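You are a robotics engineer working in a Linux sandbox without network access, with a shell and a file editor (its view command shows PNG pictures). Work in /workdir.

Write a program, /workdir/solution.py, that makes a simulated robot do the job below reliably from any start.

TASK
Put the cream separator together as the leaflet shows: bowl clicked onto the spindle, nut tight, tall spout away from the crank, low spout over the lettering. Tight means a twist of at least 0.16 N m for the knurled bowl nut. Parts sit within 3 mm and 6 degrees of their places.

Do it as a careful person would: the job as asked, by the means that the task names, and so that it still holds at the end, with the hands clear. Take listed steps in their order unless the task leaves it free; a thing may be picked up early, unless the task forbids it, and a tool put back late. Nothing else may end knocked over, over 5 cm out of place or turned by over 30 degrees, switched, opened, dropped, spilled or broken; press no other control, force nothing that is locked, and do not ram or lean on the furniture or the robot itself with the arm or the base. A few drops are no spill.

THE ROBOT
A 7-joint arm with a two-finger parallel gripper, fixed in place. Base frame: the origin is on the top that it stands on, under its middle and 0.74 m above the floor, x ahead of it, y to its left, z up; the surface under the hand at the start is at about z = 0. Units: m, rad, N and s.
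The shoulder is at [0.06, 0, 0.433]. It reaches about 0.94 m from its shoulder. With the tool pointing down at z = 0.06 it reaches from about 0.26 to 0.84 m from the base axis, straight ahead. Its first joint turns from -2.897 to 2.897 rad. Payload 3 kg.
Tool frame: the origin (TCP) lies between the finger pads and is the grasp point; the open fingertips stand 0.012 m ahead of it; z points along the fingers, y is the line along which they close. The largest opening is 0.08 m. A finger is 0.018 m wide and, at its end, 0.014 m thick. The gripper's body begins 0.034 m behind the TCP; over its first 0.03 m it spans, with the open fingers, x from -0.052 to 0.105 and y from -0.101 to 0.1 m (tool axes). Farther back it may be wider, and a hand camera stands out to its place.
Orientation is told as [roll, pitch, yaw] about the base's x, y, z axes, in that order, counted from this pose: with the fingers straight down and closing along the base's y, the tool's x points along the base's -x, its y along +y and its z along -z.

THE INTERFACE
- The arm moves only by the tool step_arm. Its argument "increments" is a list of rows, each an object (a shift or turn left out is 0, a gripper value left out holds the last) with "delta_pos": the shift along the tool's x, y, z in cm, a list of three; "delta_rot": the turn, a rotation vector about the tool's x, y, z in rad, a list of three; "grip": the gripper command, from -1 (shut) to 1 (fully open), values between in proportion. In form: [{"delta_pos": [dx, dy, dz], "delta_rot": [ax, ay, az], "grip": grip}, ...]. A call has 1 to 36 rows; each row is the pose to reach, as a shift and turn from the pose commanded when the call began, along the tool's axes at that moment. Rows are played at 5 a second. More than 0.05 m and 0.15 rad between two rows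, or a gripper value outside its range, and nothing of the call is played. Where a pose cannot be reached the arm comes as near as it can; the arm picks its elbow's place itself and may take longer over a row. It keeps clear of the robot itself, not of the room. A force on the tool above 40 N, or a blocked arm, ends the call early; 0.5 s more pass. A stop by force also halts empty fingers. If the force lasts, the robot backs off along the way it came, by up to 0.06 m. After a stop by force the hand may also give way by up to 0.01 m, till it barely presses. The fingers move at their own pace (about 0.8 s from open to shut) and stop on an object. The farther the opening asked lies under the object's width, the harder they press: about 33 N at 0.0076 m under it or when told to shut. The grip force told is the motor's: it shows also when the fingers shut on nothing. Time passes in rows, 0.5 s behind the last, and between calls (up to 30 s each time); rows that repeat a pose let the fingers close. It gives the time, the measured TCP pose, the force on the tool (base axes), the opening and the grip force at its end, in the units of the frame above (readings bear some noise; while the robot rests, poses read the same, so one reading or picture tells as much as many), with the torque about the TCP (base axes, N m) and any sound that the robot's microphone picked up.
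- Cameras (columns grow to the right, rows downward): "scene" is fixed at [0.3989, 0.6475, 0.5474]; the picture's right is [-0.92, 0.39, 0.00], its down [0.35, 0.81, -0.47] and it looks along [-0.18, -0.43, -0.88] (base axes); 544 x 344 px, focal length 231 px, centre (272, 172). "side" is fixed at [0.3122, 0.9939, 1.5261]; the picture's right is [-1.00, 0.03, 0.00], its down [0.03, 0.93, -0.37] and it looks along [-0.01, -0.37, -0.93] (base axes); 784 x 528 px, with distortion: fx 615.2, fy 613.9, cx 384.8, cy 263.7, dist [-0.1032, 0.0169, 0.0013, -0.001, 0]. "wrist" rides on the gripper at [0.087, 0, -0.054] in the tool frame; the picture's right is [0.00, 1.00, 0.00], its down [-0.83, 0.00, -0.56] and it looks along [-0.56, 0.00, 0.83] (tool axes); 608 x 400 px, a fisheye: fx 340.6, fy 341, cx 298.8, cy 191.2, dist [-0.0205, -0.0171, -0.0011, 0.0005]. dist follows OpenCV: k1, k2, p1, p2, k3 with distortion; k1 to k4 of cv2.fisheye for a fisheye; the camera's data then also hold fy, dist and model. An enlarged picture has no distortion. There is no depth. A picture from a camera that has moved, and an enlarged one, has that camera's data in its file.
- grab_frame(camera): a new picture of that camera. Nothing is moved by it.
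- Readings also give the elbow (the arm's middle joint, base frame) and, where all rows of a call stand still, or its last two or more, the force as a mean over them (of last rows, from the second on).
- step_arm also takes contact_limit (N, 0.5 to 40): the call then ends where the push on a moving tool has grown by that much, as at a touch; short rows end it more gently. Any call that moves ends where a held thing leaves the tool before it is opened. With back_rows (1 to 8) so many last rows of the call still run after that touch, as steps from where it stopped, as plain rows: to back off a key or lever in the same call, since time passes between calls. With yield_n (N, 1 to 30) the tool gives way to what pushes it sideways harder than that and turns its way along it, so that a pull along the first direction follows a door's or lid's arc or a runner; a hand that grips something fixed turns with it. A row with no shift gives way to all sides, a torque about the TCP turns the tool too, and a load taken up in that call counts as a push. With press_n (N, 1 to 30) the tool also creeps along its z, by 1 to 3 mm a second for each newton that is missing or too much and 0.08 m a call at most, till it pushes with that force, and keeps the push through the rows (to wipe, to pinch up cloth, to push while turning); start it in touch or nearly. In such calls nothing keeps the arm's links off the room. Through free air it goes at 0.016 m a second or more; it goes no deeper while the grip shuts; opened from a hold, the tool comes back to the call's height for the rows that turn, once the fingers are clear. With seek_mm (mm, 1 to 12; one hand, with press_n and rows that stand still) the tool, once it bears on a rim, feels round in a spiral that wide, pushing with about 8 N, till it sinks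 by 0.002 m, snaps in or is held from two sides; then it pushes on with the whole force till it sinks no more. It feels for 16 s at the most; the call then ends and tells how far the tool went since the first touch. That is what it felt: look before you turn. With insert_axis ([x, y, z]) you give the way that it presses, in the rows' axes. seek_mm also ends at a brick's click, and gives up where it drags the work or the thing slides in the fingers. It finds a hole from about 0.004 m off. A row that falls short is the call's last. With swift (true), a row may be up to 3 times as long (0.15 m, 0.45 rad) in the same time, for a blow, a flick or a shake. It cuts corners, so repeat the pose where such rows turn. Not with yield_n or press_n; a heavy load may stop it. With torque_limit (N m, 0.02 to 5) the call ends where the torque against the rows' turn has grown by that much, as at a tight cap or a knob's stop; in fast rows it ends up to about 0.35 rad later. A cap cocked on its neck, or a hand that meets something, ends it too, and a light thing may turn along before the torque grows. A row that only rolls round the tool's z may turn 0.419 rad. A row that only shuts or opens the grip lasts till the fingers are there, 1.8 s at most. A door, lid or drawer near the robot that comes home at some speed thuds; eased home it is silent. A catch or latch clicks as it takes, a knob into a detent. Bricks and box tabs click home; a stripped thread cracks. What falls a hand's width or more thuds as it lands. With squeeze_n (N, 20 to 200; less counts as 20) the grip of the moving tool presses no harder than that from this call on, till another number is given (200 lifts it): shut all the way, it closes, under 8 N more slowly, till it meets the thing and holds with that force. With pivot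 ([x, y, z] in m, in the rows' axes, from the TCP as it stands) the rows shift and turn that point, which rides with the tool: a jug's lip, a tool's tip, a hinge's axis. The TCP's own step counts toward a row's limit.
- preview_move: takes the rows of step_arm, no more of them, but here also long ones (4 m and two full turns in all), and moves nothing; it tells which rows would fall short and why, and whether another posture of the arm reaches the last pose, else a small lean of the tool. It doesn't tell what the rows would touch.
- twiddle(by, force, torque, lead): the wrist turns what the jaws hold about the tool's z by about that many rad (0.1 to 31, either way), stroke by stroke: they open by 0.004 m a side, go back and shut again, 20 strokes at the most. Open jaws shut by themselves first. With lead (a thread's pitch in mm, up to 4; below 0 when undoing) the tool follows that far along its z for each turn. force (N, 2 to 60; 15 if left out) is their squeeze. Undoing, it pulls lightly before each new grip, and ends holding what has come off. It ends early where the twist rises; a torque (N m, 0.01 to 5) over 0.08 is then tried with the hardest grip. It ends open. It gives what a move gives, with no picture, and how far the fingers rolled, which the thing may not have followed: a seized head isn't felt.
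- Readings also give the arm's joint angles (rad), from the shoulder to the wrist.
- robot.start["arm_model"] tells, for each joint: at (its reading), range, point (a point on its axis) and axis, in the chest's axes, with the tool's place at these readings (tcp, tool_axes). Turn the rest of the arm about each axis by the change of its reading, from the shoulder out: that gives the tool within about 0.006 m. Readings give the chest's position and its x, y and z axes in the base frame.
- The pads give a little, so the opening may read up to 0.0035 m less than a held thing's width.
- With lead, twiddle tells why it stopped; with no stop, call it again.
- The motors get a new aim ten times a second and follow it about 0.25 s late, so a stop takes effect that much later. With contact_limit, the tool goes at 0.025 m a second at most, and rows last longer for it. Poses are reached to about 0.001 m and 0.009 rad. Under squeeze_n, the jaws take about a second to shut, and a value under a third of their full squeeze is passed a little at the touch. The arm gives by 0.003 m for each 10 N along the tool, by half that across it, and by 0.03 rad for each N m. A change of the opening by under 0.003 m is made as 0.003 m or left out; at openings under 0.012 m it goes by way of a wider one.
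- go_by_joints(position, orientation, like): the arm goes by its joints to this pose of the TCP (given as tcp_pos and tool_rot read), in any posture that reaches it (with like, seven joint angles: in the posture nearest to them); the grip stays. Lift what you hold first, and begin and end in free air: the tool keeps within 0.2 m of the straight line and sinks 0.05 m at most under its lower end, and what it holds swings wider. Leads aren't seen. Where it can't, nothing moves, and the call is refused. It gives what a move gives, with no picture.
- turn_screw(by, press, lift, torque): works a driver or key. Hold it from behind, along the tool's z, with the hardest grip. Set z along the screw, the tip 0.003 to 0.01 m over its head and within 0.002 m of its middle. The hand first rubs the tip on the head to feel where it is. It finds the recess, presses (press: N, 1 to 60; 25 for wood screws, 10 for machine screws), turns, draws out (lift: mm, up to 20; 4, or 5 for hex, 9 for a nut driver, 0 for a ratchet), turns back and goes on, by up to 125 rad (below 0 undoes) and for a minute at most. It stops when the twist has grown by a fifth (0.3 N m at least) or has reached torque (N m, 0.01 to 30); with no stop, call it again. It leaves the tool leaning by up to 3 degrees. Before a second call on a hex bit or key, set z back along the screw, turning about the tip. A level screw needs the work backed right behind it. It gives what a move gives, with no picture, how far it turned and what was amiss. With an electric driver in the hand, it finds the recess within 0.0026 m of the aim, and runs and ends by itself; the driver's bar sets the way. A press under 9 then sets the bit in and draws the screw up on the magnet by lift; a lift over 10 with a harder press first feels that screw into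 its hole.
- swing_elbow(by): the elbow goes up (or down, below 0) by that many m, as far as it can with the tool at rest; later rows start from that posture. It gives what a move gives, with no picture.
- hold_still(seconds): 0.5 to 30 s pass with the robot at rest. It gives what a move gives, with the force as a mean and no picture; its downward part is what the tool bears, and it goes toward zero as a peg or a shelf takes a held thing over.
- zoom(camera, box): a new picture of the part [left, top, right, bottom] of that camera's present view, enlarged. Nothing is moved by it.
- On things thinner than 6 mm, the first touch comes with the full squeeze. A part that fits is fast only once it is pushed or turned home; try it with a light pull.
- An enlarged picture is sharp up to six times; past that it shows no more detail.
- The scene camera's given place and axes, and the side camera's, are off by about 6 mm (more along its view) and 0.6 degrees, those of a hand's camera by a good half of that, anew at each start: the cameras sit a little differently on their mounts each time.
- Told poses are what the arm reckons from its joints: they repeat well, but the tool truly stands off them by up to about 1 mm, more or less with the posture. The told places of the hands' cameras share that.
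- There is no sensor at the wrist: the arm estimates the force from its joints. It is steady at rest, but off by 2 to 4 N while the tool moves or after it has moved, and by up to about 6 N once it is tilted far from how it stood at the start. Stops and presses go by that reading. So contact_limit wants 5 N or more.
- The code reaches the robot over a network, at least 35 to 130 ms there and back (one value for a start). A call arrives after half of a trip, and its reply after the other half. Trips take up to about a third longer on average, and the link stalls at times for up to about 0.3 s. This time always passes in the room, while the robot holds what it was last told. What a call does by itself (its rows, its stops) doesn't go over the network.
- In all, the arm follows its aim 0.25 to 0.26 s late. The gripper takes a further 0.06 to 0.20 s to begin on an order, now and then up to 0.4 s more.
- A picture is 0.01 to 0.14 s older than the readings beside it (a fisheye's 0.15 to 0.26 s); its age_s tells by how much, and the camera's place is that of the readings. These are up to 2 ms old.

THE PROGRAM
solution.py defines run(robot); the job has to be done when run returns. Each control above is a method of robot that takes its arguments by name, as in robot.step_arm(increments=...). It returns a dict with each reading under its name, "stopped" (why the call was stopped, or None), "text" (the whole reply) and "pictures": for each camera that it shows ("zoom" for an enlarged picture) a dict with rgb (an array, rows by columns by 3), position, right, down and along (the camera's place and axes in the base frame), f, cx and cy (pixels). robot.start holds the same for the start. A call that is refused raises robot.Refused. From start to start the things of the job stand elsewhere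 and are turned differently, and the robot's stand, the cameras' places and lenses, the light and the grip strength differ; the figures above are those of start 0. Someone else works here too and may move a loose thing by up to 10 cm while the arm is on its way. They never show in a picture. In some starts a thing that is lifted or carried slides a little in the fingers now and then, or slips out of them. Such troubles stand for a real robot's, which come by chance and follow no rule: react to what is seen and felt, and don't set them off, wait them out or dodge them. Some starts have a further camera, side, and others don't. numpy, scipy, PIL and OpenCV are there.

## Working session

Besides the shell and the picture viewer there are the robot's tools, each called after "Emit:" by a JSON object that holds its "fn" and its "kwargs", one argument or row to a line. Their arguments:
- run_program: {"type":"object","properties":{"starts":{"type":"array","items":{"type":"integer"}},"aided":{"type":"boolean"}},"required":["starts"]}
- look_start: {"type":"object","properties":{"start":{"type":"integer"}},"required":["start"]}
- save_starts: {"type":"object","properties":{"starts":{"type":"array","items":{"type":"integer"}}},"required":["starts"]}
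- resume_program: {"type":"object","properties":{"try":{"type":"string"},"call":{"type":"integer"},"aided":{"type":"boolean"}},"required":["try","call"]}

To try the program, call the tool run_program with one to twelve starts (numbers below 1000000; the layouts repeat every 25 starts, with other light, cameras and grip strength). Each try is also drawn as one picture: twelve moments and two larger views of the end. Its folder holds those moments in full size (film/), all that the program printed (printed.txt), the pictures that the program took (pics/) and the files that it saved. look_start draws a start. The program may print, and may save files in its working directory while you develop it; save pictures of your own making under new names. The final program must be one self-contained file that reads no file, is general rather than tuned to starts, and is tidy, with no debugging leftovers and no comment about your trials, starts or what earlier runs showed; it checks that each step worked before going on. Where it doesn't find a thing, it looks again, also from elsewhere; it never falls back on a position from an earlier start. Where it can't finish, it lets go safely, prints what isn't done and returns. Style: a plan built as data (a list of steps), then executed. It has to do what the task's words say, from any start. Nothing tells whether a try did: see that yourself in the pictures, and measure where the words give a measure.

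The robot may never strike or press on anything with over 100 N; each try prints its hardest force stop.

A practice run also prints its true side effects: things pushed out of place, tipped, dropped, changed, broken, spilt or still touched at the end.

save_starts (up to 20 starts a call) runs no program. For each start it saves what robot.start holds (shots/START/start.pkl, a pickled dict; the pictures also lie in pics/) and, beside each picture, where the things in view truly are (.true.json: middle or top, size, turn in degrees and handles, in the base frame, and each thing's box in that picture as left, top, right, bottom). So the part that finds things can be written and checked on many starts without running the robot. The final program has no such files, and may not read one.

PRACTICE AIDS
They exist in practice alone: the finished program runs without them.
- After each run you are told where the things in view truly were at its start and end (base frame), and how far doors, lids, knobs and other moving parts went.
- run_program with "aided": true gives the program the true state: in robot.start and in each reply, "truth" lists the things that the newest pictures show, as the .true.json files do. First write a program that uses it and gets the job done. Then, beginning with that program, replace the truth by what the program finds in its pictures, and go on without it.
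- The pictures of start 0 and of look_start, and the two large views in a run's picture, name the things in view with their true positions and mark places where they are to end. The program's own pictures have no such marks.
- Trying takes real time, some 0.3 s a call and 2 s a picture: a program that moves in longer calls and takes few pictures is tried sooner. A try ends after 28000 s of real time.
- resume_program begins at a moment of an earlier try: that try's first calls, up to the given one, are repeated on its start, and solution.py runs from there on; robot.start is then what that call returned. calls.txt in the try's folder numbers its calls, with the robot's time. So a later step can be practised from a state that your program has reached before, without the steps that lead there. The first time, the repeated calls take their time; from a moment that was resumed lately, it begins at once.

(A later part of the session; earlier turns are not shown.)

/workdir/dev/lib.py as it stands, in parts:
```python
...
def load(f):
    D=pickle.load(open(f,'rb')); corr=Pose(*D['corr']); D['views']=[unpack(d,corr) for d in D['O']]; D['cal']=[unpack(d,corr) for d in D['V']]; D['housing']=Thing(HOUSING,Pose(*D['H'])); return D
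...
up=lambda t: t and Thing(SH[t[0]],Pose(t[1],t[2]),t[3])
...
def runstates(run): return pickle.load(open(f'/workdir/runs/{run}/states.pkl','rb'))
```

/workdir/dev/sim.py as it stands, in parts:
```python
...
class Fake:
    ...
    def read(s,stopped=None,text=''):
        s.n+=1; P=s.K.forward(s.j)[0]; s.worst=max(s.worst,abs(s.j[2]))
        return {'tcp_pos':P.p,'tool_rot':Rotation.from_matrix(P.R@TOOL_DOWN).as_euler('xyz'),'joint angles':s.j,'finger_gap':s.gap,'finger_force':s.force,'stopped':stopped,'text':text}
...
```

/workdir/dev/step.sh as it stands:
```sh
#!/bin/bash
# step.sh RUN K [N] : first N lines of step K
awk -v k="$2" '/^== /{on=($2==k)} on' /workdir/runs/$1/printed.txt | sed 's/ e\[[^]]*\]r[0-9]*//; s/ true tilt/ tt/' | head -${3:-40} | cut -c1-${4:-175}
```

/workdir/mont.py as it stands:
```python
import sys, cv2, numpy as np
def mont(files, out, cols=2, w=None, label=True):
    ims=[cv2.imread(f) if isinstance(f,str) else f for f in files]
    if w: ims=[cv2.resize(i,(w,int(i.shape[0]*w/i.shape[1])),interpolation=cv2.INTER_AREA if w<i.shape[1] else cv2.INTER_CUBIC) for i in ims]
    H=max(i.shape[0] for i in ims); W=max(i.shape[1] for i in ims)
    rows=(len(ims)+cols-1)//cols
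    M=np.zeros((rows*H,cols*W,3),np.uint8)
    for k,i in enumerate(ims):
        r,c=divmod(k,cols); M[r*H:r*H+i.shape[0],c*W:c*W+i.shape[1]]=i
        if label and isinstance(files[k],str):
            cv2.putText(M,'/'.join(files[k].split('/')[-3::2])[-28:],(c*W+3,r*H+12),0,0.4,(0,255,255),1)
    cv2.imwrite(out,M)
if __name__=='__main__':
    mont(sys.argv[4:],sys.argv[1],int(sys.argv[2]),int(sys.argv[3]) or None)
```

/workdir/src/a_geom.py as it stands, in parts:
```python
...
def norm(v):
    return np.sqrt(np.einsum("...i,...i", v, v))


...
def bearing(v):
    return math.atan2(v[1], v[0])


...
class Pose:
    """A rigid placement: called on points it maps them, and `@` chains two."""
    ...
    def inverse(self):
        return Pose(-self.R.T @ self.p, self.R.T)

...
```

```bash
cd /workdir && tail -16 tmp/a.txt | tr -d "'" | paste - -; cat tmp/s33.py; python3 tmp/s33.py 030_start{25,28,35,36,41,42,44,62} 028_start{31,32,33,34,38}; for r in 28 41; do dev/step.sh 030_start$r 14 60 190 | tail -22; done
```

```text
15 8 [217. 168.] 84 -11 [15g3, 15g3] 9	16 12 [169. 149.] 75 -127 [8g0, 10g0] 2
17 18 [180. 148.] 93 130 [19g2, 19g2] 7	18 19 [176. 158.] 82 -34 [11g2, 11g2] 1
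19 2 [179. 178.] 84 -37 [11g0, 11g0] 0	20 7 [134. 184.] 84 115 [none, none, FAIL] 41
21 14 [229. 148.] 93 121 [9g0, 9g0] 1	22 5 [171. 109.] 81 -103 [15g3, 16g3] 8
23 0 [217. 151.] 75 -89 [10g1, 10g1] 1	24 16 [166. 128.] 90 72 [7g0, 7g0] 2
25 10 [143.  90.] 84 -57 [15g2, 15g2] 4	26 6 [145. 138.] 94 33 [14g3, 14g3] 2
27 17 [165. 178.] 84 -166 [4g0, 9g0] 1	28 1 [239. 174.] 84 141 [14g2, 14g2] 14
29 8 [127. 138.] 94 52 [15g3, 15g3] 5	30 12 [153. 131.] 75 -102 [8g0, 12g0] 2
exec(open('/workdir/dev/lib.py').read())
for run in sys.argv[1:]:
    V=pickle.load(open(f'/workdir/runs/{run}/views.pkl','rb')); S=runstates(run); H=up(S[0]['mat']).pose
    last={}
    for r in V:
        for x in r['truth'] or []:
            c=H.inverse(x['centre'])
            if norm(c[:2])<0.04 and c[2]>0.08: last.setdefault(x['name'],[]).append((r['call'],c))
    b=last['bowl bottom'][-1][1]; print(run,'bowl vs housing est',np.round(b[:2]*1000,1))
    k=max(S); st=[up(t) for t in S[k]['stack']]
    for n in ('bowl hood','tall milk spout','low cream spout','float chamber','copper float','milk tank','tank stopper'):
        if n in last:
            c=last[n][-1][1]-b+({'tall milk spout':[0.029,0,0],'low cream spout':[0,0.029,0]}.get(n,[0,0,0]))
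            t=[t for t in st if t.shape is NAMES[n]]
            print('   ',n,np.round(c[:2]*1000,1),'seen',np.round(H.inverse(t[0].middle)[:2]*1000,1) if t else '')
030_start25 bowl vs housing est [ 0.8 -1. ]
    bowl hood [0. 0.] seen [-0.5 -0.4]
    tall milk spout [0.  0.8] seen [0.2 0.1]
    low cream spout [-0.   0.7] seen [-0.3  0.3]
    float chamber [-0.7  0.7] seen [0.6 0.2]
    copper float [-1.4  1.4] seen [0.4 0.4]
    milk tank [-1.4  1.4] seen [-0.7  0.4]
    tank stopper [-2.1  0.7] seen 
030_start28 bowl vs housing est [-0.  -0.3]
    bowl hood [0. 0.] seen [0.5 0.3]
    tall milk spout [ 0. -1.] seen [ 0.4 -0.3]
    low cream spout [ 0. -1.] seen [-0.   0.6]
    float chamber [0. 0.] seen [ 0.  -1.1]
    copper float [ 0. -1.] seen [ 0.3 -3.9]
    milk tank [1. 1.] seen [0.3 0.3]
    tank stopper [1. 1.] seen 
030_start35 bowl vs housing est [ 0.6 -0.8]
    bowl hood [0.7 0.7] seen [0.3 0.3]
    tall milk spout [ 0.  -0.6] seen [ 0.2 -0.3]
    low cream spout [-0.1 -0.7] seen [-0.4  0.9]
    float chamber [0. 0.] seen [-0.3 -0.8]
    copper float [0. 0.] seen [ 0.6 -0.3]
    milk tank [0.7 0.7] seen [-0.3  0.3]
    tank stopper [0. 0.] seen 
030_start36 bowl vs housing est [-0.4  1. ]
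    bowl hood [1.4 0. ] seen [0.4 0.5]
    tall milk spout [ 0.  -0.8] seen [-0.8  0.2]
    low cream spout [ 0.1 -0.7] seen [-0.5 -0.3]
    float chamber [ 0.  -1.4] seen [-0.4 -0.4]
    copper float [ 0.7 -0.7] seen [ 0.7 -0.7]
    milk tank [ 0.7 -0.7] seen [ 0.1 -0.1]
    tank stopper [ 0.7 -0.7] seen 
030_start41 bowl vs housing est [0.6 0.2]
    bowl hood [ 0.7 -0.7] seen [0.9 0.2]
    tall milk spout [ 0.  -0.7] seen [ 0.2 -0.5]
    low cream spout [-1.4 -2.1] seen [-0.8 -0.4]
    float chamber [ 0.7 -0.7] seen [0.3 0. ]
    copper float [ 0.7 -2.1] seen [ 0.3 -3.1]
    milk tank [0. 0.] seen [0.4 0.2]
    tank stopper [0. 0.] seen 
030_start42 bowl vs housing est [ 0.7 -1.4]
    bowl hood [0. 0.] seen [-0.  0.]
    tall milk spout [-1.   1.1] seen [-0.5  1.2]
    low cream spout [-0.1  1. ] seen [-0.5  1. ]
    float chamber [-1.  0.] seen [-0.5 -0.4]
    copper float [-1. -1.] seen [-0.7 -1.6]
    milk tank [0. 1.] seen [ 0.2 -0.1]
    tank stopper [0. 0.] seen 
030_start44 bowl vs housing est [0.1 1.6]
    bowl hood [0. 0.] seen [-0.1  0.5]
    tall milk spout [ 0.  -0.8] seen [ 0.2 -0.4]
    low cream spout [ 0.8 -1.4] seen [-0.1  0.1]
    float chamber [ 0.7 -0.7] seen [ 0.3 -0.4]
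    copper float [ 0.  -1.4] seen [-0.  -0.4]
    milk tank [ 0.7 -2.1] seen [ 0.5 -0. ]
    tank stopper [ 0.  -1.4] seen 
030_start62 bowl vs housing est [-0.4 -0.5]
    bowl hood [0. 0.] seen [ 0.2 -0.3]
    tall milk spout [-0.7  0. ] seen [-0.5 -0.1]
    low cream spout [-0.7 -1.4] seen [-0.2 -0.3]
    float chamber [0. 0.] seen [-0.2 -0.3]
    copper float [0. 0.] seen [-0.3 -1.9]
    milk tank [0. 0.] seen [ 0.3 -0. ]
    tank stopper [-2.1  0.7] seen 
028_start31 bowl vs housing est [1.2 0.1]
    bowl hood [0. 0.] seen [0.3 0.2]
    tall milk spout [0.  0.1] seen [0.2 0.3]
    low cream spout [-0.1  0. ] seen [-0.1  0.8]
    float chamber [0. 1.] seen [ 0.1 -0.2]
    copper float [0. 0.] seen [ 0.5 -1.3]
    milk tank [-1.  0.] seen [-0.5  1. ]
    tank stopper [-1.  0.] seen 
028_start32 bowl vs housing est [0.  0.6]
    bowl hood [0. 0.] seen [-0.6 -0.2]
    tall milk spout [0.7 0. ] seen [1.2 0.4]
    low cream spout [0.7 0. ] seen [0.7 0.5]
    float chamber [0. 0.] seen [ 0.2 -0.3]
    copper float [0. 0.] seen [0.5 0.1]
    milk tank [0. 0.] seen [0.3 0.2]
    tank stopper [0. 0.] seen 
028_start33 bowl vs housing est [1.1 0.4]
    bowl hood [0. 0.] seen [-0.2 -0.2]
    tall milk spout [-0.7 -0. ] seen [-0.1 -0.1]
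    low cream spout [0.7 0. ] seen [0.5 0.5]
    float chamber [0.7 0.7] seen [0.2 0.4]
    copper float [0.7 0.7] seen [1.1 1. ]
    milk tank [0. 0.] seen [ 0.4 -0.4]
    tank stopper [ 0.7 -0.7] seen 
028_start34 bowl vs housing est [-0.1  0.5]
    bowl hood [0. 0.] seen [-0.4  0.4]
    tall milk spout [ 0. -0.] seen [0.4 0.4]
    low cream spout [ 0. -1.] seen [-0.3 -0.3]
    float chamber [0. 0.] seen [0.2 0.2]
    copper float [-2. -1.] seen [-1.6 -0.5]
    milk tank [1. 0.] seen [ 0.1 -0.2]
    tank stopper [1. 1.] seen 
028_start38 bowl vs housing est [-1.3 -0. ]
    bowl hood [0. 0.] seen [ 0.2 -0.6]
    tall milk spout [-0.7  0.1] seen [-1.1 -0.7]
    low cream spout [-0.1 -0.7] seen [-0.7  0.1]
    float chamber [0. 0.] seen [-0.1  0.2]
    copper float [0. 0.] seen [-0.2  0.5]
    milk tank [0.  1.4] seen [-0.1  0.6]
    tank stopper [0. 0.] seen 
== 14 float after call 392 real 5184s
  any_grasp (19.0s): FLOAT grip 0 z27 open 28 lean 15 tool tilt 15
    #393 step1  t891.6 p[0.1 -0.7 317.2] j0.25,0.11 F[0.3 -1.2 -0.6] g27.5/0 
    #394 step18  t895.8 p[464.3 -156.1 85.4] j0.32,-0.63 F[-0.6 -2.4 0.5] g27.5/0 
    #395 step1  t896.7 p[484.9 -138.4 59.7] j0.31,-0.67 F[0.1 -2.9 0.9] g27.5/0 
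  inspect@396: FLOAT [484.8 -142.1 -9.6] tilt 0.0 yaw -170 s0.89 err [0.3 -0.4 -0.4] tt 0 moved [0.4 -0.1 0.4]
    #397 step3  t898.6 p[484.4 -140.0 38.3] j0.31,-0.66 F[-1.2 -1.5 2.3] g27.5/0 
    #398 step1 {'contact_limit': 6} t900.0 p[484.1 -139.0 17.7] j0.30,-0.66 F[-0.5 -1.8 1.7] g27.5/0 
    #399 step1 {'squeeze_n': 200.0} t901.2 p[484.6 -139.9 17.6] j0.30,-0.65 F[-0.9 -1.7 1.5] g10.6/39 
    #400 step4  t902.5 p[484.6 -140.1 57.0] j0.31,-0.66 F[-0.3 -1.0 0.4] g10.6/38 
  in_hand@401: FLOAT [485.6 -142.2 30.3] tilt 0.2 yaw -172 s0.81 err [0.5 0.4 -0.5] tt 0 moved [0.4 0.6 0.1]
    #402 step18  t907.7 p[2.3 -1.7 321.7] j0.11,-0.27 F[0.0 -0.1 0.1] g10.6/39 
  in_hand@403: FLOAT [1.1 -1.0 294.2] tilt 0.5 yaw 90 s0.78 err [-0.2 0.1 -0.6] tt 0 moved [-1.1 1.1 -0.8]
    #404 step2  t909.4 p[1.7 -2.1 305.2] j0.12,-0.30 F[-0.1 -0.1 2.4] g10.6/39 
    #405 step10 {'yield_n': 3, 'contact_limit': 10} t911.9 p[2.3 -2.1 277.6] j0.12,-0.33 F[-1.4 -0.2 2.6] g10.6/39 
    #406 step1  t912.9 p[2.3 -2.1 277.7] j0.12,-0.33 F[-1.4 0.0 2.8] g15.7/0 
    #407 step4  t915.0 p[2.1 -2.2 333.0] j0.12,-0.27 F[-0.9 0.7 0.3] g15.7/0 
    #408 step1  t917.1 p[2.3 -2.1 332.9] j0.12,-0.27 F[-1.0 -0.9 1.4] g70.1/0 
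    #410 step11  t920.8 p[-11.5 30.2 421.0] j0.14,0.09 F[-1.2 -0.9 -1.0] g70.1/0 
    #412 step14  t925.2 p[-33.0 0.2 420.3] j-0.12,-0.07 F[-0.3 0.6 2.0] g70.1/0 
float: it may sit up to 3 mm off, where the fingers cannot get at it
  seat FLOAT [0.3 -3.9 242.0] tilt 0.1 yaw 83 s0.83 err [-0.5 0.4 -0.8] tt 0 off [0.3 -2.7 -0.2]
== 14 float after call 414 real 5358s
  any_grasp (24.7s): FLOAT grip 0 z27 open 28 lean 15 tool tilt 15
    #415 step1  t1003.1 p[1.1 0.3 319.6] j-0.54,-0.21 F[0.0 -0.2 -0.3] g28.4/0 
    #416 step18  t1007.5 p[456.5 -130.6 87.4] j-0.07,-0.28 F[0.4 -0.5 0.5] g28.4/0 
    #417 step1  t1008.4 p[470.0 -117.9 59.9] j-0.04,-0.28 F[0.2 -0.8 -1.0] g28.4/0 
  inspect@418: FLOAT [470.4 -120.4 -10.2] tilt 0.1 yaw 169 s0.88 err [0.3 -0.4 -0.9] tt 0 moved [-0.9 0.7 -0.2]
    #419 step3  t1010.5 p[470.8 -118.5 38.5] j-0.04,-0.28 F[0.3 -0.2 0.7] g28.4/0 
    #420 step1 {'contact_limit': 6} t1012.0 p[470.8 -117.7 16.3] j-0.04,-0.28 F[0.0 0.4 1.4] g28.4/0 
    #421 step1 {'squeeze_n': 200.0} t1013.0 p[470.8 -117.7 16.3] j-0.04,-0.28 F[0.0 0.4 1.8] g10.4/44 
    #422 step4  t1014.6 p[471.2 -117.8 55.8] j-0.04,-0.29 F[-1.3 -0.9 -0.3] g10.4/44 
  in_hand@423: FLOAT [470.1 -119.9 29.3] tilt 0.3 yaw 169 s0.81 err [0.2 0.0 -0.4] tt 0 moved [0.5 0.1 0.2]
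    #424 step18  t1020.0 p[2.4 -2.2 321.2] j-0.40,-0.34 F[-0.6 0.1 0.3] g10.4/44 
  in_hand@425: FLOAT [0.2 -1.1 294.8] tilt 0.0 yaw 91 s0.81 err [0.2 -0.4 0.1] tt 0 moved [-0.2 -0.3 0.1]
    #426 step2  t1021.9 p[2.8 -1.7 304.6] j-0.40,-0.33 F[0.2 0.1 1.0] g10.4/44 
    #427 step11 {'yield_n': 3, 'contact_limit': 10} t1024.7 p[2.9 -2.2 273.6] j-0.40,-0.32 F[-0.2 0.6 1.9] g10.4/44 
    #428 step1  t1025.9 p[3.0 -2.3 273.8] j-0.40,-0.32 F[-0.1 -0.1 1.7] g15.6/0 
    #429 step4  t1027.3 p[2.8 -3.4 329.1] j-0.37,-0.33 F[-0.1 -0.3 -0.1] g15.6/0 
    #430 step1  t1028.8 p[2.8 -3.4 328.9] j-0.37,-0.33 F[-0.1 -0.2 0.0] g70.0/0 
    #432 step15  t1033.4 p[-9.1 31.9 421.3] j-0.26,-0.16 F[1.0 0.0 -0.2] g70.0/0 
    #434 step16  t1038.5 p[-32.2 2.0 420.8] j-0.54,-0.30 F[-0.1 -0.2 -0.7] g70.0/0 
float: it may sit up to 3 mm off, where the fingers cannot get at it
  seat FLOAT [0.3 -3.1 241.9] tilt 0.1 yaw 88 s0.83 err [-0.4 0.1 -0.7] tt 0 off [-0.0 -3.1 -0.3]
```

```bash
cd /workdir && cat > tmp/s75.py <<'E'
exec(open('/workdir/dev/lib.py').read())
import re
for run in sys.argv[1:]:
    V=pickle.load(open(f'/workdir/runs/{run}/views.pkl','rb')); S=runstates(run); H=up(S[0]['mat']).pose
    txt=open(f'/workdir/runs/{run}/printed.txt').read(); txt=txt[txt.index('== 14'):txt.index('== 15')]
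    s=f"{run} "+re.findall(r'lean \d+',txt)[-1]+' rel '+re.findall(r"yield_n.*?p(\[.*?\])",txt)[-1]; last=None
    tool=[Pose(*r['tool']) for r in V if any(f['who']=='in_hand' and f['result'][0]=='FLOAT' for f in r.get('fits',[]))][-1]
    s+=f" close {math.degrees(bearing(H.R.T@tool.R[:,1])):.0f} "
    for r in V:
        for x in r['truth'] or []:
            c=np.round(H.inverse(x['centre'])*1000,1)
            if x['name']=='copper float' and norm(c[:2])<40 and (last is None or norm(c-last)>0.1): s+=f" {r['call']}:{c}"; last=c
    print(s)
E
python3 tmp/s75.py 030_start{25,28,35,36,41,42,44,62,43} 028_start{31,32,33,34,38,37} 027_start{2,4,5,10,11,12}
```

```text
030_start25 lean 0 rel [0.4 1.0 267.7] close 30  425:[  0.8   0.4 306.7] 431:[  1.6  -0.3 254.7] 454:[  0.1  -0.3 254.7] 526:[  0.8   0.4 254.7] 546:[ -0.6   0.4 254.7]
030_start28 lean 15 rel [2.3 -2.1 277.6] close 90  403:[  1.   -1.3 307.3] 409:[ -0.   -4.3 255.3] 431:[ -0.   -3.3 255.3] 437:[ -0.   -2.3 255.3] 459:[ -0.   -1.3 255.3]
030_start35 lean 0 rel [-0.2 -0.4 268.3] close 30  378:[ -0.8  -0.8 306.3] 384:[  0.6  -0.8 255.3]
030_start36 lean 0 rel [0.1 -0.4 269.1] close 90  359:[  0.3   0.3 306. ] 365:[  0.3   0.3 255. ]
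030_start41 lean 15 rel [2.9 -2.2 273.6] close 75  425:[  0.6  -1.2 307.2] 431:[ -0.1  -3.4 255.2] 453:[  1.4  -3.4 255.2] 459:[  1.4  -1.9 255.2]
030_start42 lean 0 rel [-0.8 -1.1 268.8] close 45  391:[ -1.3  -0.4 306.5] 397:[ -0.3  -2.4 255.5]
030_start44 lean 15 rel [1.3 -0.6 276.5] close 60  413:[  0.8  -0.5 305.6] 419:[  0.1   0.2 254.6]
030_start62 lean 0 rel [-0.4 -1.7 269.0] close 60  377:[ -1.1  -1.2 305.9] 383:[ -0.4  -1.9 254.9] 400:[ -0.4  -0.5 254.9]
030_start43 lean 0 rel [-0.3 -1.6 269.0] close 30  454:[ -1.   -0.1 306. ] 460:[ -1.7  -0.8 255. ] 478:[ -1.   -1.5 255. ] 484:[ -1.7  -0.8 255. ]
028_start31 lean 0 rel [1.0 -1.2 268.9] close 90  391:[  0.2  -0.9 306.2] 397:[  1.2  -0.9 255.2] 450:[  1.2   0.1 255.2]
028_start32 lean 0 rel [-0.4 0.5 270.0] close 60  384:[  0.    0.6 304.9] 390:[  0.    0.6 254.9]
028_start33 lean 15 rel [1.5 0.9 276.9] close 30  486:[  2.5   0.4 307.1] 492:[  1.8   1.1 255.1] 500:[  1.8   1.1 254.1] 509:[  1.8   1.1 255.1]
028_start34 lean 15 rel [0.8 0.7 276.1] close 90  450:[  1.9   1.5 306. ] 457:[ -2.1  -0.5 255. ]
028_start38 lean 0 rel [0.1 0.6 268.2] close 60  395:[ -1.3   1.4 305.8] 401:[ -1.3  -0.  254.8]
028_start37 lean 0 rel [-0.4 0.2 268.8] close 15  367:[  0.1  -1.  304.2] 373:[ -0.6  -0.2 255.2] 381:[ -0.6  -0.2 254.2] 386:[ -0.6  -0.2 255.2] 403:[  0.1  -1.  255.2] 409:[ -0.6  -0.2 255.2] 479:[  0.1  -2.4 255.2]
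027_start2 lean 0 rel [-0.8 -0.1 267.9] close 90  357:[ -0.4   0.9 306. ] 363:[ -0.4  -0.5 255. ]
027_start4 lean 0 rel [-0.1 0.2 269.4] close 30  401:[  1.2   0.6 306.4] 407:[ -0.2  -0.8 255.4] 416:[ -0.2  -0.8 254.4] 425:[  0.5  -0.1 255.4] 464:[  1.2  -0.8 255.4]
027_start5 lean 0 rel [-0.1 -0.0 268.6] close 60  357:[  0.   -0.4 306. ] 363:[  0.   -0.4 255. ] 408:[  0.7   0.3 255. ]
027_start10 lean 0 rel [1.0 -0.8 269.3] close 105  353:[ -0.3  -2.9 305.3] 359:[  1.1  -2.9 254.3] 375:[  1.1  -1.5 254.3]
027_start11 lean 0 rel [0.1 -0.4 270.2] close 45  345:[  0.3   1.  304. ] 351:[  1.    0.2 255. ]
027_start12 lean 0 rel [-0.1 1.3 268.6] close 60  364:[  1.    1.  306.5] 370:[  1.    1.  255.5]
```

```bash
cd /workdir; ls; cat mk.sh; wc -l src/*.py; ps aux | grep python | head
```

```text
data
dev
mk.sh
mont.py
pics
runs
shots
solution.py
src
start0
tmp
#!/bin/bash
# mk.sh STOP [RUN STEP] : dev build; prints the call number to resume at
cd /workdir; (cat src/*.py dev/hooks.py; echo "STOP=$1"; if [ -n "$2" ]; then echo "RESUME=('$2',$3)"; else echo "RESUME=None"; fi; [ -n "$HACK" ] && cat $HACK) > solution.py
python3 -c "import ast;ast.parse(open('solution.py').read())"
[ -n "$2" ] && grep "^== $3 " runs/$2/printed.txt; true
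   118 src/a_geom.py
   287 src/b_shapes.py
   117 src/c_cam.py
   153 src/d_find.py
    62 src/e_kin.py
   108 src/f_arm.py
   212 src/g_scene.py
    72 src/h_plan.py
   381 src/i_grasp.py
   541 src/j_job.py
  2051 total
agent     3723  0.0  0.0   4320  2676 ?        S    10:52   0:00 grep python
```

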